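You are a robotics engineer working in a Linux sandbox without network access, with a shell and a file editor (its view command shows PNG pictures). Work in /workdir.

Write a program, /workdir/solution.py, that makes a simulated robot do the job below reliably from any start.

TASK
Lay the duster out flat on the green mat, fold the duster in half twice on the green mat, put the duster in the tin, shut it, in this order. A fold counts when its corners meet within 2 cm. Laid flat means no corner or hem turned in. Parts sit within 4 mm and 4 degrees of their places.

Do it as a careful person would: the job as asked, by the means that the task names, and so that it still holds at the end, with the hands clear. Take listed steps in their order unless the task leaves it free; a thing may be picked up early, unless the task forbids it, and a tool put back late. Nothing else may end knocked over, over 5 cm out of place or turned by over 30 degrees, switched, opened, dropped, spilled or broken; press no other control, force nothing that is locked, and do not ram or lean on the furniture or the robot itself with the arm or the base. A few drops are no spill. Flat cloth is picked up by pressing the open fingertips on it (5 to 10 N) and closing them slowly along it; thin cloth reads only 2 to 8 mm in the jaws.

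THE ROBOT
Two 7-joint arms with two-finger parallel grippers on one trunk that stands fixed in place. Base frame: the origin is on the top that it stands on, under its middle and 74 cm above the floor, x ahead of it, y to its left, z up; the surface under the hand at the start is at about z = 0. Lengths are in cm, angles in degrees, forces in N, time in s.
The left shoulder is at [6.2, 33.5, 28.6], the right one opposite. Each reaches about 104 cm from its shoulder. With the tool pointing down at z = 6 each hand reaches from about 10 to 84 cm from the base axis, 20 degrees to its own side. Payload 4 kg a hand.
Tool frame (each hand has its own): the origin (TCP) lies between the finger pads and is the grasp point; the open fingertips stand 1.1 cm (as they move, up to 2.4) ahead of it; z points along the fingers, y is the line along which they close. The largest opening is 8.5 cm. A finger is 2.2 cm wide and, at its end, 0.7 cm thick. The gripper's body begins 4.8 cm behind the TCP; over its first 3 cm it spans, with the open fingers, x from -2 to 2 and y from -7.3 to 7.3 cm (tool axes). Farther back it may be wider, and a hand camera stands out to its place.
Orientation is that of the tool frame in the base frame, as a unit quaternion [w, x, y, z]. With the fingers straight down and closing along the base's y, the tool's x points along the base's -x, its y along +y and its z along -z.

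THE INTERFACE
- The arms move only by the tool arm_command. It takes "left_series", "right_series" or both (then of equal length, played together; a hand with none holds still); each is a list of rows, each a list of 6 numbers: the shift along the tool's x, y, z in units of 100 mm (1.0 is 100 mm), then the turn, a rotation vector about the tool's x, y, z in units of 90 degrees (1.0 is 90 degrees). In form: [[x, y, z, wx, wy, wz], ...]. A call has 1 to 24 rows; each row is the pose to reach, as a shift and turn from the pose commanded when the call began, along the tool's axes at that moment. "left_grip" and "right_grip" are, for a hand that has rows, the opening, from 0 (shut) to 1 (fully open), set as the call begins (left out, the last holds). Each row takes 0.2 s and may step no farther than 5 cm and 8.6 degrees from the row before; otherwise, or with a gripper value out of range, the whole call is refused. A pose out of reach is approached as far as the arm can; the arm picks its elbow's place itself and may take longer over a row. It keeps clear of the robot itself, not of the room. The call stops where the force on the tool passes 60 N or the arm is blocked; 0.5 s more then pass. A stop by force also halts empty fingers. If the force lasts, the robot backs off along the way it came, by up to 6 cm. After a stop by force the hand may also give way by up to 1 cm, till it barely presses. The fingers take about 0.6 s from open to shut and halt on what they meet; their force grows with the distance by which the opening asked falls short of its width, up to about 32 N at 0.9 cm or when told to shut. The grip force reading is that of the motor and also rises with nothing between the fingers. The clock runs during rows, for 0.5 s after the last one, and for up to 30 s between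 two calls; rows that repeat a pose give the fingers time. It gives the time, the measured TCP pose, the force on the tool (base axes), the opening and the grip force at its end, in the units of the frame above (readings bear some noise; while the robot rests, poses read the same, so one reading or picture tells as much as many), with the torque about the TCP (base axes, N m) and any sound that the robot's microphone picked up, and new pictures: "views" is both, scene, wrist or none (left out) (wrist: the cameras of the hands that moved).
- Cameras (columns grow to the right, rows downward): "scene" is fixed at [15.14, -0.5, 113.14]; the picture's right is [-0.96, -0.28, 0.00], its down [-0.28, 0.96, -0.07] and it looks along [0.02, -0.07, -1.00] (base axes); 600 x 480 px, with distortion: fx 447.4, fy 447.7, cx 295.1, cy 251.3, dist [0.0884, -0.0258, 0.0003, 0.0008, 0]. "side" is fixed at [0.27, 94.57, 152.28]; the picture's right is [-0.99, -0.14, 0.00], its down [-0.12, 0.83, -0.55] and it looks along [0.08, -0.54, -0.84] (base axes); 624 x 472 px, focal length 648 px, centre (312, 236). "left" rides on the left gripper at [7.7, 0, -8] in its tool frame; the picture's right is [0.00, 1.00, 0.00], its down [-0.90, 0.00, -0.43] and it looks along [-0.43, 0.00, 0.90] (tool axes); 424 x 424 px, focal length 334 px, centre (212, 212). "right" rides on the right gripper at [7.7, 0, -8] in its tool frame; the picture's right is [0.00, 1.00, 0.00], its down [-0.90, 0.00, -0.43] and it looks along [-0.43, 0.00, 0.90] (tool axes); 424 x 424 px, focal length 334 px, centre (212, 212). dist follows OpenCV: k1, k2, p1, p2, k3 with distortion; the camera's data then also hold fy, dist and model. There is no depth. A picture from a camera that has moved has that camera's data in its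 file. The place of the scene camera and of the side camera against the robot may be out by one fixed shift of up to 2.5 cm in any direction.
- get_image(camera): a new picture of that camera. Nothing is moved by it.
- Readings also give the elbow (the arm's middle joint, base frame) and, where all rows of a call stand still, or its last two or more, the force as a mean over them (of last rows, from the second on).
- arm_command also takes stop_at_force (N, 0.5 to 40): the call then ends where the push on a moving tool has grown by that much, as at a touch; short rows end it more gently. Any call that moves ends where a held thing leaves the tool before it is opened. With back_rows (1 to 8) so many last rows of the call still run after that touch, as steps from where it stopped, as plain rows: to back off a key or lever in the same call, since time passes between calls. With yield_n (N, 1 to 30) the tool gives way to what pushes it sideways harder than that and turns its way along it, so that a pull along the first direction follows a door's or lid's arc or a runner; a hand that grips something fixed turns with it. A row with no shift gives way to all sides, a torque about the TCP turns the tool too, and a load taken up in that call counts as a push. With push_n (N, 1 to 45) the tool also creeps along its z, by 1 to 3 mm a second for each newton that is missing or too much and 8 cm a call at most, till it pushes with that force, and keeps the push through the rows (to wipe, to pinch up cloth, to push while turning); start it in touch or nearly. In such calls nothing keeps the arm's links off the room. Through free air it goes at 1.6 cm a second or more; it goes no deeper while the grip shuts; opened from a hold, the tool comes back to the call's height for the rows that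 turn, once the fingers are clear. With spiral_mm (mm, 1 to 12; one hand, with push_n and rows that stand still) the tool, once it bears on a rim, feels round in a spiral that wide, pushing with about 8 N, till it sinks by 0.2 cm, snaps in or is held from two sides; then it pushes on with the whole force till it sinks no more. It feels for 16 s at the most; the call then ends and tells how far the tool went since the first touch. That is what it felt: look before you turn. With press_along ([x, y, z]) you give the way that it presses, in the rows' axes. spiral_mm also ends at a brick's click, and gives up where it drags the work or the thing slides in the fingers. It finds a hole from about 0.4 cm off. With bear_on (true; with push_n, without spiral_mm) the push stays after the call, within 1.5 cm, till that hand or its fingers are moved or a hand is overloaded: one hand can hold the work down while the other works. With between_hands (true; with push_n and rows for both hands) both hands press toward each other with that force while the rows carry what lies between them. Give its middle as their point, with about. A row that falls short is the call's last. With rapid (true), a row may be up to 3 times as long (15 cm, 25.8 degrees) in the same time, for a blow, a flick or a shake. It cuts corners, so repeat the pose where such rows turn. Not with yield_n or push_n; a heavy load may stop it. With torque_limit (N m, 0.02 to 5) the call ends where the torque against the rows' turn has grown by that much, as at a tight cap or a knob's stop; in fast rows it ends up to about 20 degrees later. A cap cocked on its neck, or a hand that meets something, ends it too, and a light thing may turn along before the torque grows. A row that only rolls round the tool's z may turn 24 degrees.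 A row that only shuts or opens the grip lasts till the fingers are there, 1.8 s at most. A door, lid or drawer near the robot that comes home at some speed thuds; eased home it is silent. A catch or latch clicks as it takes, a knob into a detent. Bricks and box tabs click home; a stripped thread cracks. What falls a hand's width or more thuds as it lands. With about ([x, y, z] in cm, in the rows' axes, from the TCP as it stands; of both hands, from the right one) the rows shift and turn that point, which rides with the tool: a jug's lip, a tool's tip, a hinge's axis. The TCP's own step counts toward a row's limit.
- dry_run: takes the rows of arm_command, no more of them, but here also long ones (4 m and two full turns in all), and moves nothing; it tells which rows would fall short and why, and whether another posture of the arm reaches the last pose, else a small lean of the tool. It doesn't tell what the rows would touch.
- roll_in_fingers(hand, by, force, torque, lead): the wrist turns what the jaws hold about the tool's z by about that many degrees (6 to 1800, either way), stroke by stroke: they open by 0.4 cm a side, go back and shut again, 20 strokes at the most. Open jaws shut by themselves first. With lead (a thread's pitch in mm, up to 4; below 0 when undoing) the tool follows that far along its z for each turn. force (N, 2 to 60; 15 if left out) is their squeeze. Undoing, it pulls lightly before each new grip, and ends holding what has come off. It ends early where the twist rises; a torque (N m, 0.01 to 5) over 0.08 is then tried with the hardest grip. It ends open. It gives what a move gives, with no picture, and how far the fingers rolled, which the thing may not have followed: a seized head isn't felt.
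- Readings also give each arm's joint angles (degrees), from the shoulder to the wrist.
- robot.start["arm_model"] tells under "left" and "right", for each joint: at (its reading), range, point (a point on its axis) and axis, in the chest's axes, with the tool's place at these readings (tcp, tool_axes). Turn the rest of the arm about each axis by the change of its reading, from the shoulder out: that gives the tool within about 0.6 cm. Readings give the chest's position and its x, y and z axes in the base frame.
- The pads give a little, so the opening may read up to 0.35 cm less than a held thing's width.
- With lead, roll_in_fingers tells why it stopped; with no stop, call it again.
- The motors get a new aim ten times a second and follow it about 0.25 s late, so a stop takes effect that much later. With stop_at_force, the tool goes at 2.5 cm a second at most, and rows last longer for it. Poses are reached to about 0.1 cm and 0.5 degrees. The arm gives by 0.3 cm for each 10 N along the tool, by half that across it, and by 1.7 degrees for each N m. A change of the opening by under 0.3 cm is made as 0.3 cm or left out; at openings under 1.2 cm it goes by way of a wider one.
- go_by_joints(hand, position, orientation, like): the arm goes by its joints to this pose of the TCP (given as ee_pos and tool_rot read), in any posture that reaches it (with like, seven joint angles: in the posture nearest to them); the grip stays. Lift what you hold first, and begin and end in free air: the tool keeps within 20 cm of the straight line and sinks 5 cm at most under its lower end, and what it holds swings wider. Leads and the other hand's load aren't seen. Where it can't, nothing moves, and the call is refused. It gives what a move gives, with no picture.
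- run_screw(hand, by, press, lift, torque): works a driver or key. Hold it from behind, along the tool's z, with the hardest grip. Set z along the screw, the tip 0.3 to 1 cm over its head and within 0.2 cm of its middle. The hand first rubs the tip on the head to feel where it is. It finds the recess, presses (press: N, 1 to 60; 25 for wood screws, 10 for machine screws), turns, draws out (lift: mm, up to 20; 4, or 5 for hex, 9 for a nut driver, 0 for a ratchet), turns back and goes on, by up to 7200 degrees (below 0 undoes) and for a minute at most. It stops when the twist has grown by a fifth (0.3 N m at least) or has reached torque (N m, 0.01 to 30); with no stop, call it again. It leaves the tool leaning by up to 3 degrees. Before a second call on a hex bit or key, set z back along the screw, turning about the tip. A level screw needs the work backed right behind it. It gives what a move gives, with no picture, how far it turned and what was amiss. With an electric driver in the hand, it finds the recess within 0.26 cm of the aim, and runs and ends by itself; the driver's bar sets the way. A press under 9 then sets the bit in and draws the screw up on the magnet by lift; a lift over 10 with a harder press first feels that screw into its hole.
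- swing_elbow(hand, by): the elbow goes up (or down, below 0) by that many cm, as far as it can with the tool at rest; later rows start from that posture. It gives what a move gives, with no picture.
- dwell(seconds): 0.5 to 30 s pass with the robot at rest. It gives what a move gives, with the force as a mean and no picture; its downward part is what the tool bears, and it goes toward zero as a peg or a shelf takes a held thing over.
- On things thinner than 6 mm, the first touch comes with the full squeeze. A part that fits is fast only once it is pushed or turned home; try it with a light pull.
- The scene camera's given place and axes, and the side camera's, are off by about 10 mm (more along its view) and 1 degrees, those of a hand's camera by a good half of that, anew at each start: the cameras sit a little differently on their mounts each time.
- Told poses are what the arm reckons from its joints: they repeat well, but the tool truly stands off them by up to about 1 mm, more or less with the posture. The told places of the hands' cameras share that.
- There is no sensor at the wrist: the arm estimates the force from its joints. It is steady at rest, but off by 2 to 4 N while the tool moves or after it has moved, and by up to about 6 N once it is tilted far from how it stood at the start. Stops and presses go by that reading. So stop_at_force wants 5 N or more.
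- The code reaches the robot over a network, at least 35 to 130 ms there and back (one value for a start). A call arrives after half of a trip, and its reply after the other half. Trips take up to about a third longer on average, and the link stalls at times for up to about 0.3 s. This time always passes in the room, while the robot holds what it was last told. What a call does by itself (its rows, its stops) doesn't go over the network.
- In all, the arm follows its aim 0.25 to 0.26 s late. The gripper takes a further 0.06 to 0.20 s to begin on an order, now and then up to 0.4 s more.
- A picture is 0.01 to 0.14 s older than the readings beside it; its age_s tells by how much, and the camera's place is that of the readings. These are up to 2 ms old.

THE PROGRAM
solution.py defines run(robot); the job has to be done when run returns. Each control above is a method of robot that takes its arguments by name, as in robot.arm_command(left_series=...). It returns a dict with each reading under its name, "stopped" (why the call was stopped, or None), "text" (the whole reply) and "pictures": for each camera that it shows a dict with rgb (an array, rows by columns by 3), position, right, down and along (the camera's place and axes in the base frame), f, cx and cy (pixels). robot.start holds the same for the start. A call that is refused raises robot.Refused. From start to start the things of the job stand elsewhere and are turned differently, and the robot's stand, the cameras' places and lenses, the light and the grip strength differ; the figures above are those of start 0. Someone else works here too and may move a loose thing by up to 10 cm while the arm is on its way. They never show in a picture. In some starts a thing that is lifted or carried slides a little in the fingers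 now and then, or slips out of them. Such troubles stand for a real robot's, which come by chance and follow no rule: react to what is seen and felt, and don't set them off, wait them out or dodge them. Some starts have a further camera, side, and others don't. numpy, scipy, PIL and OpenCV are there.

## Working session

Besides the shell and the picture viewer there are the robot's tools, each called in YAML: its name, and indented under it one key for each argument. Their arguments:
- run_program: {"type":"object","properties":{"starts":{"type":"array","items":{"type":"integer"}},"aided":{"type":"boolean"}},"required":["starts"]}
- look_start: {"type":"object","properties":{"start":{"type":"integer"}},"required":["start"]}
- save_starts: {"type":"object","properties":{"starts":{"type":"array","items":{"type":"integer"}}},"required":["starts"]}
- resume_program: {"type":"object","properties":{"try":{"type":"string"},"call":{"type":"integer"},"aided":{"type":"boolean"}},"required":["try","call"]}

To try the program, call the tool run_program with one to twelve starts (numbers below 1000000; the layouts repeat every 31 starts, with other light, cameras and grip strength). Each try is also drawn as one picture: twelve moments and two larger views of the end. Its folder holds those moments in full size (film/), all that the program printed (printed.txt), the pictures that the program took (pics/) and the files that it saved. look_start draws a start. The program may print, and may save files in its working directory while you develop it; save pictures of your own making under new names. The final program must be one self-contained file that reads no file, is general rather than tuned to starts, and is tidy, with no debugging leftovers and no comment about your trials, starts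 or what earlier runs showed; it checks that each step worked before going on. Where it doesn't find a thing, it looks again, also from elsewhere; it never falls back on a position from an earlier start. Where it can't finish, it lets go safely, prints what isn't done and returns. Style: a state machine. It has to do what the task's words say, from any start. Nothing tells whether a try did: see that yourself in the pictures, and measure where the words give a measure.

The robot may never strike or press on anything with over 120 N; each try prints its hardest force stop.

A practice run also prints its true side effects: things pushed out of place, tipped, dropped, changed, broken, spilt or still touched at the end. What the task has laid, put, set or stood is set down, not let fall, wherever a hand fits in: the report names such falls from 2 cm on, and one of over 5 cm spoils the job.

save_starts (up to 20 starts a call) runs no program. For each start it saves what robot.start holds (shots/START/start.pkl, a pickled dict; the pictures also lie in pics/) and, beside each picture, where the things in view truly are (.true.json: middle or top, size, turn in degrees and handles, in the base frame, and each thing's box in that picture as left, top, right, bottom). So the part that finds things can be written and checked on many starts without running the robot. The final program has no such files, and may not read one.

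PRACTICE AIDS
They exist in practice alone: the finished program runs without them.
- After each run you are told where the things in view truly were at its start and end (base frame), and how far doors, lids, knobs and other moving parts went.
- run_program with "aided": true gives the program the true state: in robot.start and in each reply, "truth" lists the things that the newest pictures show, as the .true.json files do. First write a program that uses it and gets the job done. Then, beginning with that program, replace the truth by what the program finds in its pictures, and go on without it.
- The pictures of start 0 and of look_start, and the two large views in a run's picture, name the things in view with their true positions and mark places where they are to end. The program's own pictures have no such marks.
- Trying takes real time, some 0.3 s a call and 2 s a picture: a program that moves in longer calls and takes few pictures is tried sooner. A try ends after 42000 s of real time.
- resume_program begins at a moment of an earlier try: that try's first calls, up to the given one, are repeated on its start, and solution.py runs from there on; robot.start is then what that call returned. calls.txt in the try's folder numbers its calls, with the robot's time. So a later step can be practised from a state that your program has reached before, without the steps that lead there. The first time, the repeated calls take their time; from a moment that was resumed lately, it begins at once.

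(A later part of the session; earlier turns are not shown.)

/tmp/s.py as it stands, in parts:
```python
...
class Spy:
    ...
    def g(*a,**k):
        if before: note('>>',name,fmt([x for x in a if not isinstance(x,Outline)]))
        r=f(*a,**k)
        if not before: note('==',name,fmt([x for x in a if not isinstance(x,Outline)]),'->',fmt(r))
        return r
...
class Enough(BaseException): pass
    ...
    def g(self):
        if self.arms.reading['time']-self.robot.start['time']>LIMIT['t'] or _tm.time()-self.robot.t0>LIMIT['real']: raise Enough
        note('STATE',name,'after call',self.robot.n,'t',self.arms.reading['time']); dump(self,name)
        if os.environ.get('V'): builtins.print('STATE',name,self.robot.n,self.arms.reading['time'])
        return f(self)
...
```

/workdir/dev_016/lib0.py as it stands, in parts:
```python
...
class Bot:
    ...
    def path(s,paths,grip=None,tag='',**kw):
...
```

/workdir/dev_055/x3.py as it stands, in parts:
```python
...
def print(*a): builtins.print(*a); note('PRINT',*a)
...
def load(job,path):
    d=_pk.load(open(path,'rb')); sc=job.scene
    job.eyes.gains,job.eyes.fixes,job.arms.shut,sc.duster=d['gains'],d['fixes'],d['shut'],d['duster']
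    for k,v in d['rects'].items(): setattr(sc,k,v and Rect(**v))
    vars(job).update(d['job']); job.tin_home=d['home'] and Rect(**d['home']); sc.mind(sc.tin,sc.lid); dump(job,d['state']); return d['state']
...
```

run_program:
  starts: [1172,1177,1151,1156,1161,1166,1171,1176,1150,1155,1160,1165]

```text
start 1172: the program ran to its end; ended at 668 s after 311 calls; force stops 0; side effects: none; picture: runs/055_start1172/film.png
truly, at the start (base frame, cm): duster middle [9.7, -16.0, 1.7], its own corners [[5.2, -14.0, 0.1], [11.4, -25.3, 0.6], [14.9, -25.4, 0.1], [15.5, -3.2, 0.4]], 38% lying open; green mat top [15.0, 17.0, 0.2], turned -90.0 degrees; tin top [32.7, -11.6, 0.4], turned 98.0 degrees; tin middle [32.7, -11.6, 2.5], turned 98.0 degrees; tin lid middle [40.5, -36.8, 1.8], turned 87.0 degrees
truly, at the end (base frame, cm): duster middle [32.3, -13.5, 0.9], its own corners [[24.8, -8.2, 1.5], [25.0, -8.0, 1.5], [25.0, -8.3, 0.7], [25.1, -8.0, 0.6]], 26% lying open; green mat top [15.0, 17.0, 0.2], turned -90.0 degrees; tin top [32.8, -11.7, 0.4], turned 98.0 degrees; tin middle [32.8, -11.7, 2.5], turned 98.0 degrees; tin lid middle [32.9, -11.7, 6.1], turned 97.0 degrees; keypad phone leaflet middle [43.4, 64.0, 13.3], turned -90.0 degrees; new screen middle [24.0, 46.5, 1.3], turned -90.0 degrees; screen rest middle [23.5, 46.5, 0.6], turned -90.0 degrees; yellow scrap tray middle [8.0, 45.5, 1.3], turned -90.0 degrees

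start 1177: the program ran to its end; ended at 509 s after 240 calls; force stops 0; side effects: none; picture: runs/055_start1177/film.png
truly, at the start (base frame, cm): duster middle [4.5, -17.0, 2.1], its own corners [[-0.7, -15.0, 0.1], [4.2, -27.1, 0.8], [9.6, -25.7, 0.1], [8.7, -4.5, 0.1]], 34% lying open; green mat top [15.0, 17.0, 0.2], turned -90.0 degrees; tin top [37.7, -12.9, 0.4], turned 6.0 degrees; tin middle [37.7, -12.9, 2.5], turned 6.0 degrees; tin lid middle [22.5, -39.1, 1.8], turned 92.0 degrees
truly, at the end (base frame, cm): duster middle [37.7, -14.2, 0.9], its own corners [[31.1, -8.6, 1.7], [30.9, -7.8, 1.1], [30.5, -8.4, 0.8], [30.5, -8.5, 0.5]], 26% lying open; green mat top [15.0, 17.0, 0.2], turned -90.0 degrees; tin top [37.8, -13.0, 0.4], turned 5.0 degrees; tin middle [37.8, -13.0, 2.5], turned 5.0 degrees; tin lid middle [37.9, -13.2, 6.1], turned 95.0 degrees; red battery cover middle [17.5, 64.0, 2.4], turned -90.0 degrees; inner frame middle [17.5, 64.0, 2.4], turned -90.0 degrees; red faceplate middle [17.5, 64.0, 1.9], turned -90.0 degrees; keypad phone leaflet middle [43.4, 64.0, 13.3], turned -90.0 degrees; new screen middle [24.0, 46.5, 1.3], turned -90.0 degrees; screen rest middle [23.5, 46.5, 0.6], turned -90.0 degrees; yellow scrap tray middle [8.0, 45.5, 1.3], turned -90.0 degrees

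start 1151: the program ran to its end; ended at 565 s after 280 calls; force stops 0; side effects: none; picture: runs/055_start1151/film.png
truly, at the start (base frame, cm): duster middle [9.5, -15.5, 1.7], its own corners [[5.4, -13.0, 0.1], [11.1, -24.6, 0.6], [14.1, -25.8, 0.5], [13.3, -2.4, 0.1]], 39% lying open; green mat top [15.0, 17.0, 0.2], turned -90.0 degrees; tin top [41.3, -15.0, 0.4], turned -140.0 degrees; tin middle [41.3, -15.0, 2.5], turned -140.0 degrees; tin lid middle [27.8, -41.8, 1.8], turned -78.0 degrees
truly, at the end (base frame, cm): duster middle [41.5, -16.3, 0.9], its own corners [[32.3, -16.4, 1.0], [32.0, -15.5, 0.7], [32.6, -17.1, 0.8], [32.9, -16.5, 0.5]], 26% lying open; green mat top [15.0, 17.0, 0.2], turned -90.0 degrees; tin top [41.5, -15.1, 0.4], turned -141.0 degrees; tin middle [41.5, -15.1, 2.5], turned -141.0 degrees; tin lid middle [41.7, -15.2, 6.1], turned -51.0 degrees; red battery cover middle [17.5, 64.0, 2.4], turned -90.0 degrees; inner frame middle [17.5, 64.0, 2.4], turned -90.0 degrees; keypad phone leaflet middle [43.4, 64.0, 13.3], turned -90.0 degrees; new screen middle [24.0, 46.5, 1.3], turned -90.0 degrees; screen rest middle [23.5, 46.5, 0.6], turned -90.0 degrees; yellow scrap tray middle [8.0, 45.5, 1.3], turned -90.0 degrees

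start 1156: the program ran to its end; ended at 544 s after 264 calls; force stops 0; side effects: none; picture: runs/055_start1156/film.png
truly, at the start (base frame, cm): duster middle [10.0, -14.5, 1.8], its own corners [[5.1, -11.8, 0.1], [12.5, -23.7, 0.1], [12.6, -24.7, 0.1], [13.1, -2.9, 0.3]], 33% lying open; green mat top [15.0, 17.0, 0.2], turned -90.0 degrees; tin top [43.8, -10.2, 0.4], turned -142.0 degrees; tin middle [43.8, -10.2, 2.5], turned -142.0 degrees; tin lid middle [36.9, -37.2, 1.8], turned -91.0 degrees
truly, at the end (base frame, cm): duster middle [44.6, -11.4, 0.9], its own corners [[35.6, -10.5, 0.9], [35.2, -9.5, 0.7], [35.4, -10.7, 0.7], [35.5, -10.8, 0.5]], 26% lying open; green mat top [15.0, 17.0, 0.2], turned -90.0 degrees; tin top [43.8, -10.0, 0.4], turned -142.0 degrees; tin middle [43.8, -10.0, 2.5], turned -142.0 degrees; tin lid middle [43.9, -10.0, 6.1], turned -52.0 degrees; red battery cover middle [17.5, 64.0, 2.4], turned -90.0 degrees; inner frame middle [17.5, 64.0, 2.4], turned -90.0 degrees; keypad phone leaflet middle [43.4, 64.0, 13.3], turned -90.0 degrees; new screen middle [24.0, 46.5, 1.3], turned -90.0 degrees; screen rest middle [23.5, 46.5, 0.6], turned -90.0 degrees; yellow scrap tray middle [8.0, 45.5, 1.3], turned -90.0 degrees

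start 1161: the program ran to its end; ended at 514 s after 239 calls; force stops 0; side effects: none; picture: runs/055_start1161/film.png
truly, at the start (base frame, cm): duster middle [11.2, -17.8, 1.9], its own corners [[6.4, -14.6, 0.1], [10.1, -27.7, 0.6], [17.0, -27.5, 0.2], [15.0, -5.8, 0.2]], 35% lying open; green mat top [15.0, 17.0, 0.2], turned -90.0 degrees; tin top [42.4, -2.8, 0.5], turned -135.0 degrees; tin middle [42.5, -2.8, 2.6], turned -135.0 degrees; tin lid middle [23.4, -43.1, 1.8], turned 97.0 degrees
truly, at the end (base frame, cm): duster middle [43.1, -4.0, 1.0], its own corners [[34.1, -3.8, 1.8], [33.8, -3.3, 1.2], [33.9, -3.8, 0.9], [34.2, -3.6, 0.7]], 26% lying open; green mat top [15.0, 17.0, 0.2], turned -90.0 degrees; tin top [42.5, -2.8, 0.5], turned -135.0 degrees; tin middle [42.6, -2.8, 2.6], turned -135.0 degrees; tin lid middle [42.5, -3.0, 6.2], turned 135.0 degrees; keypad phone leaflet middle [43.4, 64.0, 13.3], turned -90.0 degrees; new screen middle [24.0, 46.5, 1.3], turned -90.0 degrees; screen rest middle [23.5, 46.5, 0.6], turned -90.0 degrees; yellow scrap tray middle [8.0, 45.5, 1.3], turned -90.0 degrees

start 1166: the program ran to its end; ended at 512 s after 236 calls; force stops 0; side effects: none; picture: runs/055_start1166/film.png
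truly, at the start (base frame, cm): duster middle [11.2, -17.8, 1.9], its own corners [[6.4, -14.6, 0.1], [10.1, -27.7, 0.6], [17.0, -27.5, 0.2], [15.0, -5.8, 0.2]], 35% lying open; green mat top [15.0, 17.0, 0.2], turned -90.0 degrees; tin top [32.1, -17.3, 0.4], turned -89.0 degrees; tin middle [32.1, -17.3, 2.5], turned -89.0 degrees; tin lid middle [29.7, -44.0, 1.8], turned 13.0 degrees
truly, at the end (base frame, cm): duster middle [32.2, -18.8, 0.9], its own corners [[26.0, -12.4, 2.0], [26.1, -11.5, 1.4], [26.0, -12.0, 0.8], [26.2, -12.1, 0.6]], 26% lying open; green mat top [15.0, 17.0, 0.2], turned -90.0 degrees; tin top [32.4, -17.4, 0.4], turned -89.0 degrees; tin middle [32.4, -17.4, 2.5], turned -89.0 degrees; tin lid middle [32.4, -17.4, 6.1], turned 2.0 degrees; red battery cover middle [17.5, 64.0, 2.4], turned -90.0 degrees; inner frame middle [17.5, 64.0, 2.4], turned -90.0 degrees; keypad phone leaflet middle [43.4, 64.0, 13.3], turned -90.0 degrees; new screen middle [24.0, 46.5, 1.3], turned -90.0 degrees; screen rest middle [23.5, 46.5, 0.6], turned -90.0 degrees; yellow scrap tray middle [8.0, 45.5, 1.3], turned -90.0 degrees

start 1171: the program ran to its end; ended at 537 s after 250 calls; force stops 0; side effects: none; picture: runs/055_start1171/film.png
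truly, at the start (base frame, cm): duster middle [4.0, -18.0, 2.1], its own corners [[-0.3, -13.9, 0.1], [-0.1, -26.7, 0.2], [2.4, -25.2, 2.5], [12.0, -6.0, 0.2]], 32% lying open; green mat top [15.0, 17.0, 0.2], turned -90.0 degrees; tin top [43.0, -10.1, 0.4], turned -34.0 degrees; tin middle [43.0, -10.1, 2.5], turned -34.0 degrees; tin lid middle [40.7, -40.4, 1.8], turned -155.0 degrees
truly, at the end (base frame, cm): duster middle [43.7, -10.7, 1.0], its own corners [[34.7, -12.4, 0.7], [34.2, -11.5, 0.7], [35.2, -12.8, 0.6], [34.6, -11.2, 0.6]], 26% lying open; green mat top [15.0, 17.0, 0.2], turned -90.0 degrees; tin middle [43.1, -10.3, 2.5], turned -35.0 degrees; tin lid middle [43.3, -10.3, 6.1], turned -125.0 degrees; red battery cover middle [17.5, 64.0, 2.4], turned -90.0 degrees; inner frame middle [17.5, 64.0, 2.4], turned -90.0 degrees; keypad phone leaflet middle [43.4, 64.0, 13.3], turned -90.0 degrees; new screen middle [24.0, 46.5, 1.3], turned -90.0 degrees; screen rest middle [23.5, 46.5, 0.6], turned -90.0 degrees; yellow scrap tray middle [8.0, 45.5, 1.3], turned -90.0 degrees

start 1176: the program ran to its end; ended at 1000 s after 498 calls; force stops 0; side effects: none; picture: runs/055_start1176/film.png
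truly, at the start (base frame, cm): duster middle [6.1, -15.9, 2.1], its own corners [[3.3, -11.7, 0.1], [3.3, -24.4, 0.1], [2.1, -23.9, 0.2], [16.4, -9.0, 0.3]], 26% lying open; green mat top [15.0, 17.0, 0.2], turned -90.0 degrees; tin top [42.6, -10.8, 0.4], turned 28.0 degrees; tin middle [42.6, -10.8, 2.5], turned 28.0 degrees; tin lid middle [27.1, -41.3, 1.8], turned -56.0 degrees
truly, at the end (base frame, cm): duster middle [43.3, -12.6, 1.0], its own corners [[34.5, -10.0, 0.7], [34.6, -8.9, 2.0], [34.7, -10.0, 1.8], [34.8, -10.3, 0.5]], 26% lying open; green mat top [15.0, 17.0, 0.2], turned -90.0 degrees; tin top [42.7, -11.0, 0.4], turned 28.0 degrees; tin middle [42.7, -11.0, 2.5], turned 28.0 degrees; tin lid middle [42.6, -10.9, 6.1], turned -62.0 degrees; keypad phone leaflet middle [43.4, 64.0, 13.3], turned -90.0 degrees; new screen middle [24.0, 46.5, 1.3], turned -90.0 degrees; screen rest middle [23.5, 46.5, 0.6], turned -90.0 degrees; yellow scrap tray middle [8.0, 45.5, 1.3], turned -90.0 degrees

start 1150: the program ran to its end; ended at 479 s after 231 calls; force stops 0; side effects: none; picture: runs/055_start1150/film.png
truly, at the start (base frame, cm): duster middle [9.8, -16.3, 1.7], its own corners [[6.0, -12.4, 0.1], [7.4, -27.2, 0.3], [13.6, -26.5, 0.1], [16.1, -3.4, 0.2]], 40% lying open; green mat top [15.0, 17.0, 0.2], turned -90.0 degrees; tin top [40.0, -9.5, 0.4], turned 107.0 degrees; tin middle [40.0, -9.5, 2.5], turned 107.0 degrees; tin lid middle [31.8, -34.5, 1.8], turned 77.0 degrees
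truly, at the end (base frame, cm): duster middle [40.1, -10.7, 1.0], its own corners [[31.9, -7.1, 1.4], [32.0, -6.1, 1.0], [31.7, -6.8, 0.8], [32.1, -6.9, 0.6]], 26% lying open; green mat top [15.0, 17.0, 0.2], turned -90.0 degrees; tin top [40.0, -9.4, 0.5], turned 106.0 degrees; tin middle [40.1, -9.4, 2.6], turned 106.0 degrees; tin lid middle [40.1, -9.3, 6.2], turned 106.0 degrees; red battery cover middle [17.5, 64.0, 2.4], turned -90.0 degrees; keypad phone leaflet middle [43.4, 64.0, 13.3], turned -90.0 degrees; new screen middle [24.0, 46.5, 1.3], turned -90.0 degrees; screen rest middle [23.5, 46.5, 0.6], turned -90.0 degrees; yellow scrap tray middle [8.0, 45.5, 1.3], turned -90.0 degrees

start 1155: the program ran to its end; ended at 543 s after 267 calls; force stops 0; side effects: none; picture: runs/055_start1155/film.png
truly, at the start (base frame, cm): duster middle [9.6, -16.4, 2.0], its own corners [[4.8, -12.3, 0.2], [8.7, -26.4, 0.5], [11.3, -25.2, 2.4], [14.7, -4.0, 0.2]], 33% lying open; green mat top [15.0, 17.0, 0.2], turned -90.0 degrees; tin top [34.8, -1.2, 0.6], turned 165.0 degrees; tin middle [34.8, -1.2, 2.7], turned 165.0 degrees; tin lid middle [37.7, -36.8, 1.8], turned -156.0 degrees
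truly, at the end (base frame, cm): duster middle [34.3, -1.1, 1.1], its own corners [[29.5, 6.2, 1.7], [29.9, 7.0, 1.1], [29.3, 6.8, 1.0], [29.3, 6.8, 0.8]], 26% lying open; green mat top [15.0, 17.0, 0.2], turned -90.0 degrees; tin top [34.9, -1.2, 0.6], turned 165.0 degrees; tin middle [35.0, -1.2, 2.7], turned 165.0 degrees; tin lid middle [34.9, -1.3, 6.2], turned 165.0 degrees; keypad phone leaflet middle [43.4, 64.0, 13.3], turned -90.0 degrees; new screen middle [24.0, 46.5, 1.3], turned -90.0 degrees; screen rest middle [23.5, 46.5, 0.6], turned -90.0 degrees; yellow scrap tray middle [8.0, 45.5, 1.3], turned -90.0 degrees

start 1160: the program ran to its end; ended at 1274 s after 617 calls; force stops 0; side effects: none; picture: runs/055_start1160/film.png
truly, at the start (base frame, cm): duster middle [11.0, -14.7, 1.9], its own corners [[5.2, -12.3, 0.1], [7.0, -22.9, 2.4], [15.6, -25.1, 0.7], [14.3, -2.1, 0.1]], 37% lying open; green mat top [15.0, 17.0, 0.2], turned -90.0 degrees; tin top [45.9, -3.6, 0.4], turned 78.0 degrees; tin middle [45.9, -3.6, 2.5], turned 78.0 degrees; tin lid middle [37.1, -37.6, 1.8], turned 18.0 degrees
truly, at the end (base frame, cm): duster middle [46.1, -4.3, 1.0], its own corners [[38.3, -9.4, 0.8], [39.8, -8.0, 0.8], [38.6, -9.6, 1.1], [38.6, -9.2, 0.5]], 25% lying open; green mat top [15.0, 17.0, 0.2], turned -90.0 degrees; tin top [46.2, -3.6, 0.4], turned 77.0 degrees; tin middle [46.2, -3.6, 2.5], turned 77.0 degrees; tin lid middle [46.3, -3.7, 6.1], turned -13.0 degrees; red battery cover middle [17.5, 64.0, 2.4], turned -90.0 degrees; inner frame middle [17.5, 64.0, 2.4], turned -90.0 degrees; keypad phone leaflet middle [43.4, 64.0, 13.3], turned -90.0 degrees; new screen middle [24.0, 46.5, 1.3], turned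 -90.0 degrees; screen rest middle [23.5, 46.5, 0.6], turned -90.0 degrees; yellow scrap tray middle [8.0, 45.5, 1.3], turned -90.0 degrees
spread: the left hand does not get through
spread: the left hand does not get through

start 1165: the program ran to its end; ended at 619 s after 299 calls; force stops 0; side effects: none; picture: runs/055_start1165/film.png
truly, at the start (base frame, cm): duster middle [5.9, -16.4, 1.6], its own corners [[1.4, -11.7, 0.1], [3.3, -25.5, 0.5], [10.5, -27.0, 2.5], [10.3, -3.1, 0.1]], 38% lying open; green mat top [15.0, 17.0, 0.2], turned -90.0 degrees; tin top [48.5, 1.0, 0.4], turned -90.0 degrees; tin middle [48.5, 1.0, 2.5], turned -90.0 degrees; tin lid middle [31.1, -39.0, 1.8], turned -119.0 degrees
truly, at the end (base frame, cm): duster middle [49.0, 0.4, 0.9], its own corners [[44.0, -6.4, 1.9], [42.6, -6.0, 0.9], [42.8, -6.4, 0.8], [41.6, -6.0, 0.5]], 26% lying open; green mat top [15.0, 17.0, 0.2], turned -90.0 degrees; tin top [48.7, 1.0, 0.4], turned -92.0 degrees; tin middle [48.7, 1.0, 2.5], turned -92.0 degrees; tin lid middle [48.8, 1.1, 6.1], turned -92.0 degrees; keypad phone leaflet middle [43.4, 64.0, 13.3], turned -90.0 degrees; new screen middle [24.0, 46.5, 1.3], turned -90.0 degrees; screen rest middle [23.5, 46.5, 0.6], turned -90.0 degrees; yellow scrap tray middle [8.0, 45.5, 1.3], turned -90.0 degrees
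```

```bash
cd /workdir && for d in runs/055_*; do echo $d $(ls $d/pics/*.png | wc -l) $(date -r $d/film.png +%T) $(tail -1 $d/calls.txt | cut -c1-60); done; ls runs/055_start1165/pics/*scene.png | tail -9 | xargs -n1 basename | tr '\n' ' '; echo; ls runs/055_start1160/pics/*scene.png | tail -9 | xargs -n1 basename | tr '\n' ' '; grep -n "def fanned" -A28 dev/*.py | grep "^dev/tin\|^dev/sight\|^dev/cloth" | cut -d- -f3- | cut -c1-170
```

```text
runs/055_start1150 37 00:00:00 231 478.9 s arm_command
runs/055_start1151 47 00:00:00 280 564.8 s arm_command
runs/055_start1155 47 00:00:00 267 543.0 s arm_command
runs/055_start1156 44 00:00:00 264 543.8 s arm_command
runs/055_start1160 107 00:00:00 615 1273.8 s arm_command
runs/055_start1161 40 00:00:00 239 513.6 s arm_command
runs/055_start1165 54 00:00:00 299 619.0 s arm_command
runs/055_start1166 38 00:00:00 236 512.4 s arm_command
runs/055_start1171 42 00:00:00 250 536.5 s arm_command
runs/055_start1172 59 00:00:00 311 668.1 s arm_command
runs/055_start1176 77 00:00:00 498 999.8 s arm_command
runs/055_start1177 37 00:00:00 239 508.8 s arm_command
000_scene.png 003_scene.png 044_scene.png 
000_scene.png 003_scene.png 044_scene.png dev/tin.py:93:def fanned(sight, tin):
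    """Whether a layer of the duster in the tin has swung out from under the others."""
    outline = Outline([sight], tin.centre, 13, 1.2, blue_hides=False)
    return outline.misfit(outline.fit((FOLDED, FOLDED)))[1] > 0.55


def take_knob(arms, scene, knob, above, yaws, goal, turn=0.0):
    """Comes down on the lid's knob from a height and grips it, with the hand that has most room up to goal."""
    yaws, leans = np.array(list(product(yaws, range(-20, 21, 5)))).T
    heights = KNOB_GRIP + 1.1 * np.sin(np.radians(abs(leans)))
    plans = []
    for hand in HANDS:
        poses = unwound(hand, [pose(knob, z, yaw, lean, yaw) for z, yaw, lean in zip(heights, yaws, leans)])
        ends = np.array([turned(p, goal, turn) for p in poses]) + SEATED * UP
        room = np.min([room_for(hand, q, ROOM) for q in (poses, (poses + ends) / 2, ends)], axis=0)
        cost = (2 * np.maximum(2 - room, 0)**2 + (leans / 10)**2 + 3 * (hand == "left")
                + abs(poses[:, 3] - arms.where(hand)[3]) / 200)
        plans.append((cost.min(), hand, poses[cost.argmin()]))
    _, hand, p = min(plans, key=lambda plan: plan[0])
    scene.park(OTHER[hand])
    arms.travel(hand, p + above * UP, grip={hand: 5.6})
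    if arms.touch(hand, p, 7):
        arms.move({hand: arms.where(hand) + 0.4 * UP})
    arms.hold([hand], 2, grip={hand: 0})
    if arms.width(hand) < 2:
        leave_knob(arms, hand)
        raise Trouble("the lid's knob does not come into the fingers")
    return hand
```

View /workdir/runs/055_start1165/film.png

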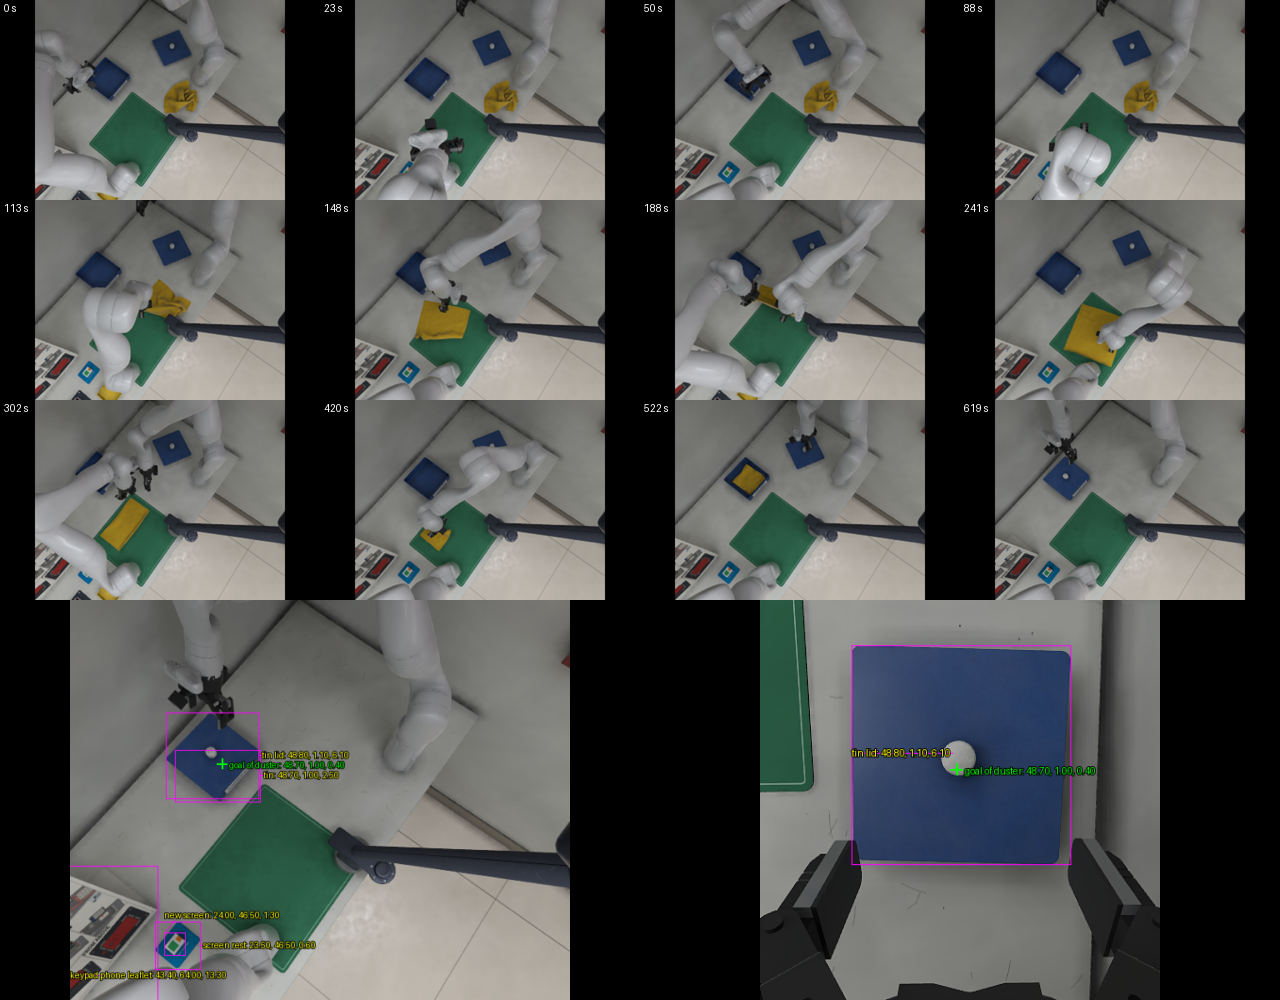

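```bash
cd /workdir && ls runs/055_start1165/ runs/055_start1165/pics | tr '\n' ' ' | cut -c1-1500; echo; for d in runs/055_*; do echo "$d: $(cat $d/printed.txt | tr '\n' '|' | cut -c1-200)"; done; tail -45 runs/055_start1165/calls.txt | cut -c1-90 | tr '\n' ';'; python3 - <<'E'
import numpy as np, itertools
C={1172:[[24.8,-8.2,1.5],[25.0,-8.0,1.5],[25.0,-8.3,0.7],[25.1,-8.0,0.6]],1177:[[31.1,-8.6,1.7],[30.9,-7.8,1.1],[30.5,-8.4,0.8],[30.5,-8.5,0.5]],1151:[[32.3,-16.4,1.0],[32.0,-15.5,0.7],[32.6,-17.1,0.8],[32.9,-16.5,0.5]],1156:[[35.6,-10.5,0.9],[35.2,-9.5,0.7],[35.4,-10.7,0.7],[35.5,-10.8,0.5]],1161:[[34.1,-3.8,1.8],[33.8,-3.3,1.2],[33.9,-3.8,0.9],[34.2,-3.6,0.7]],1166:[[26.0,-12.4,2.0],[26.1,-11.5,1.4],[26.0,-12.0,0.8],[26.2,-12.1,0.6]],1171:[[34.7,-12.4,0.7],[34.2,-11.5,0.7],[35.2,-12.8,0.6],[34.6,-11.2,0.6]],1176:[[34.5,-10.0,0.7],[34.6,-8.9,2.0],[34.7,-10.0,1.8],[34.8,-10.3,0.5]],1150:[[31.9,-7.1,1.4],[32.0,-6.1,1.0],[31.7,-6.8,0.8],[32.1,-6.9,0.6]],1155:[[29.5,6.2,1.7],[29.9,7.0,1.1],[29.3,6.8,1.0],[29.3,6.8,0.8]],1160:[[38.3,-9.4,0.8],[39.8,-8.0,0.8],[38.6,-9.6,1.1],[38.6,-9.2,0.5]],1165:[[44.0,-6.4,1.9],[42.6,-6.0,0.9],[42.8,-6.4,0.8],[41.6,-6.0,0.5]]}
print()
for k,c in C.items():
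    c=np.array(c); d=c[:,None]-c[None]
    print(k, round(np.linalg.norm(d[...,:2],axis=2).max(),2), round(np.linalg.norm(d,axis=2).max(),2))
E
```

```text
runs/055_start1165/: calls.txt film film.png pics printed.txt solution.py  runs/055_start1165/pics: 000_left.json 000_left.png 000_right.json 000_right.png 000_scene.json 000_scene.png 000_side.json 000_side.png 003_scene.json 003_scene.png 005_left.json 005_left.png 009_left.json 009_left.png 012_left.json 012_left.png 019_right.json 019_right.png 022_right.json 022_right.png 026_right.json 026_right.png 028_right.json 028_right.png 031_right.json 031_right.png 043_right.json 043_right.png 044_scene.json 044_scene.png 050_left.json 050_left.png 053_left.json 053_left.png 076_right.json 076_right.png 081_right.json 081_right.png 093_left.json 093_left.png 117_right.json 117_right.png 121_right.json 121_right.png 129_right.json 129_right.png 131_right.json 131_right.png 133_right.json 133_right.png 147_left.json 147_left.png 166_right.json 166_right.png 170_left.json 170_left.png 213_right.json 213_right.png 216_right.json 216_right.png 225_right.json 225_right.png 228_right.json 228_right.png 230_right.json 230_right.png 248_right.json 248_right.png 255_right.json 255_right.png 257_right.json 257_right.png 265_right.json 265_right.png 269_right.json 269_right.png 271_right.json 271_right.png 273_right.json 273_right.png 285_right.json 285_right.png 288_right.json 288_right.png 290_right.json 290_right.png 292_right.json 292_right.png 304_right.json 304_right.png 307_right.json 307_right.png 310_right.json 310_right.png 312_right.json 312_right.png 324_right.json 324_right.png

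runs/055_start1150: 
runs/055_start1151: 
runs/055_start1155: 
runs/055_start1156: 
runs/055_start1160: spread: the left hand does not get through|spread: the left hand does not get through|
runs/055_start1161: 
runs/055_start1165: 
runs/055_start1166: 
runs/055_start1171: 
runs/055_start1172: 
runs/055_start1176: 
runs/055_start1177: 
255 530.3 s arm_command;256 531.8 s arm_command;257 535.8 s arm_command;258 538.0 s arm_command;259 539.4 s arm_command;260 540.5 s arm_command;261 543.3 s arm_command;262 544.1 s arm_command;263 547.8 s go_by_joints;264 548.6 s arm_command;265 549.3 s arm_command;266 552.7 s arm_command;267 554.2 s arm_command;268 557.1 s arm_command;269 557.9 s arm_command;270 559.9 s arm_command;271 562.0 s arm_command;272 563.9 s arm_command;273 568.3 s arm_command;274 569.8 s arm_command;275 574.0 s arm_command;276 577.7 s arm_command;277 579.0 s arm_command;278 580.2 s arm_command;279 583.2 s arm_command;280 583.9 s arm_command;281 587.7 s go_by_joints;282 588.5 s arm_command;283 589.2 s arm_command;284 591.9 s arm_command;285 592.7 s arm_command;286 595.6 s arm_command;287 596.4 s arm_command;288 598.4 s arm_command;289 600.5 s arm_command;290 601.9 s arm_command;291 606.4 s arm_command;292 608.2 s arm_command;293 609.4 s arm_command;294 611.1 s arm_command;295 612.3 s arm_command;296 615.0 s arm_command;297 615.8 s arm_command;298 618.2 s arm_command;299 619.0 s arm_command;
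1172 0.36 0.97
1177 0.82 1.35
1151 1.71 1.71
1156 1.33 1.35
1161 0.58 1.12
1166 0.91 1.45
1171 1.71 1.71
1176 1.41 2.06
1150 1.0 1.08
1155 0.89 1.1
1160 2.05 2.05
1165 2.43 2.81
```

```bash
cd /workdir && cat > /tmp/m.py <<'E'
import glob, os, json, cv2, numpy as np
def yellow(im):
    h=cv2.cvtColor(im,cv2.COLOR_BGR2HSV); return ((h[...,0]>12)&(h[...,0]<35)&(h[...,1]>120)&(h[...,2]>50))
def green(im):
    h=cv2.cvtColor(im,cv2.COLOR_BGR2HSV); return ((h[...,0]>55)&(h[...,0]<90)&(h[...,1]>70))
rows=[]
for s in [1172,1177,1151,1156,1161,1166,1171,1176,1150,1155,1160,1165]:
    fs=sorted(f for f in glob.glob(f'runs/055_start{s}/pics/*.png') if 'left' in f or 'right' in f)
    info=[]
    for f in fs:
        im=cv2.imread(f); y=yellow(im); g=green(im); p=json.load(open(f[:-4]+'.json'))
        pos=p.get('position') or p.get('camera',{}).get('position')
        info.append((os.path.basename(f)[:3],round(y.mean(),2),round(g.mean(),2),round(pos[2]) if pos else 0))
    print(s,' '.join(f'{a}:{int(b*100)}/{int(c*100)}/{z}' for a,b,c,z in info[-24:]))
E
python3 /tmp/m.py
```

```text
1172 184:23/12/48 187:23/13/48 189:23/11/20 197:23/13/48 199:22/13/48 201:23/13/48 203:26/17/21 211:23/13/48 214:23/12/48 217:23/13/48 219:28/12/21 232:37/17/23 250:11/25/48 254:19/16/22 296:8/27/48 298:0/0/37 309:0/6/37 311:6/30/48 313:27/53/22 331:10/20/29 340:10/10/37 343:0/0/33 354:0/4/56 357:0/9/32
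1177 033:0/8/37 044:0/0/37 052:6/12/48 055:22/2/23 078:15/24/48 083:40/20/22 096:31/8/22 122:23/15/48 126:30/30/21 134:23/14/48 136:31/15/21 150:32/14/22 169:11/25/48 173:19/17/22 217:8/28/48 220:0/0/37 230:0/8/37 232:8/28/48 234:28/55/22 252:13/16/29 259:10/8/37 261:2/0/33 280:0/6/56 283:0/6/32
1151 130:18/7/21 138:21/17/48 142:34/38/21 150:21/13/48 152:25/20/20 160:22/14/48 162:30/15/21 175:34/13/22 194:11/25/48 198:18/16/22 242:8/28/48 246:0/0/37 255:0/3/37 258:8/27/48 260:27/55/22 278:9/4/29 287:9/3/37 289:0/0/34 301:4/3/56 304:0/0/32 307:9/3/37 310:0/0/33 321:0/4/56 323:0/2/32
1156 103:34/5/22 128:22/15/48 131:16/10/22 138:20/16/48 141:9/13/21 148:21/15/48 151:30/31/21 158:21/13/48 161:30/14/21 174:34/14/22 193:11/24/48 196:19/17/22 240:8/26/48 242:0/2/37 249:0/1/37 251:0/5/37 260:0/1/37 263:6/28/48 265:25/56/22 283:9/7/29 289:9/4/37 293:0/0/33 303:0/3/56 306:0/5/32
1161 054:0/0/37 061:7/13/48 064:16/28/21 084:17/21/48 088:40/9/22 101:35/3/22 124:22/14/48 128:28/30/21 136:22/12/48 139:21/13/48 141:28/13/21 154:35/13/22 174:11/23/48 177:19/15/22 222:8/26/48 225:0/0/37 235:0/9/37 237:8/25/48 239:24/53/22 257:9/15/29 264:9/9/37 266:0/0/33 277:0/7/56 279:0/7/32
1166 043:3/0/37 050:7/13/48 053:27/7/22 075:17/22/48 080:40/13/22 093:41/3/22 117:22/14/48 120:30/28/21 128:22/13/48 131:21/13/48 133:31/13/21 146:35/15/22 166:11/24/48 169:21/18/22 217:8/27/48 220:0/1/37 230:0/6/37 232:8/26/48 234:27/54/22 252:12/13/29 259:9/6/37 262:2/0/34 273:0/3/56 276:0/5/32
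1171 079:38/14/22 092:36/4/22 117:22/14/48 119:18/14/21 127:22/14/48 129:25/15/21 137:21/13/48 140:28/27/20 147:22/12/48 150:21/12/48 152:32/13/21 165:35/12/22 185:11/23/48 188:19/14/22 235:8/25/48 238:0/1/37 247:0/6/37 250:9/25/48 252:25/54/22 270:9/7/29 276:9/6/37 278:0/0/33 289:0/4/56 291:0/5/32
1176 385:22/12/48 387:23/13/48 389:13/15/22 397:23/14/48 400:22/13/48 403:22/14/48 405:12/19/21 412:23/13/48 416:22/12/48 418:23/13/48 420:31/14/21 432:35/13/22 450:11/24/48 453:19/16/22 496:8/27/48 499:0/1/37 509:0/6/37 511:8/27/48 513:28/54/22 530:12/10/29 537:10/6/37 539:0/0/34 549:0/5/56 551:0/4/32
1150 032:4/10/37 044:0/1/37 052:8/14/48 055:11/39/21 075:18/20/48 079:37/10/22 092:36/3/22 118:22/14/48 122:28/30/21 130:22/12/48 132:31/14/21 145:34/12/22 165:11/23/48 168:18/16/22 212:8/26/48 214:0/1/37 224:0/7/37 227:6/27/48 229:27/54/22 247:12/17/29 256:9/9/37 259:0/0/33 270:0/7/56 272:0/8/32
1155 133:39/24/22 141:22/14/48 143:32/30/21 151:22/12/48 153:21/12/48 156:20/12/48 158:27/16/20 166:22/13/48 168:22/12/48 171:20/12/48 174:33/12/21 187:38/16/23 206:11/23/48 210:17/16/22 253:8/26/48 255:0/5/37 265:4/11/37 267:9/24/48 269:26/53/22 287:9/15/29 294:9/19/37 297:0/0/33 308:0/10/56 310:0/19/32
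1160 509:21/13/48 511:21/13/48 515:19/8/19 522:22/14/48 524:21/14/48 526:20/13/48 528:26/18/20 535:23/13/48 538:22/13/48 541:22/13/48 543:28/11/21 555:36/18/23 573:11/24/48 576:19/17/22 618:8/27/48 621:0/4/37 631:0/6/37 633:9/27/48 635:26/56/22 652:8/8/29 658:9/7/37 661:0/0/34 672:0/5/56 674:0/4/32
1165 225:1/7/37 228:7/25/48 230:23/53/22 248:7/8/29 255:9/8/37 257:0/0/34 265:4/7/56 269:0/0/32 271:9/7/37 273:0/0/34 285:4/9/56 288:0/0/32 290:9/7/37 292:0/0/34 304:4/9/56 307:0/0/32 310:9/7/37 312:0/0/34 324:4/9/56 327:0/0/32 329:9/7/37 331:0/0/34 342:0/7/56 344:0/6/32
```

```bash
cd /workdir && cat > /tmp/m2.py <<'E'
import glob, cv2, numpy as np
P={1172:(217,311,340),1177:(134,232,259),1151:(160,258,287),1156:(158,263,289),1161:(139,237,264),1166:(131,232,259),1171:(150,250,276),1176:(418,511,537),1150:(130,227,256),1155:(171,267,294),1160:(541,633,658),1165:(131,228,255)}
def get(s,n,w):
    f=[x for x in glob.glob(f'runs/055_start{s}/pics/{n:03d}_*.png') if 'left' in x or 'right' in x][0]
    im=cv2.resize(cv2.imread(f),(w,w),interpolation=cv2.INTER_AREA); cv2.putText(im,f'{s}/{n}',(3,14),0,.5,(0,0,255),1); return im
cv2.imwrite('m_flat.png',np.vstack([np.hstack([get(s,P[s][0],380) for s in list(P)[r*4:r*4+4]]) for r in range(3)]))
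cv2.imwrite('m_pack.png',np.vstack([np.hstack([get(s,P[s][k],380) for s in list(P)[r*4:r*4+4]]) for r in range(3) for k in (2,)]))
cv2.imwrite('m_lid.png',np.vstack([np.hstack([get(1165,n,210) for n in (257,265,269,273,285,288,292)]),np.hstack([get(1165,n,210) for n in (304,307,312,324,327,342,344)]),np.hstack([get(1151,n,210) for n in (289,301,304,307,310,321,323)])]))
cv2.imwrite('m_mat.png',np.vstack([np.hstack([get(s,n,380) for s,n in r]) for r in (((1165,213),(1165,230),(1165,248),(1165,255)),((1160,618),(1160,635),(1160,652),(1160,658)))]))
E
python3 /tmp/m2.py
```

```text
(no output)
```

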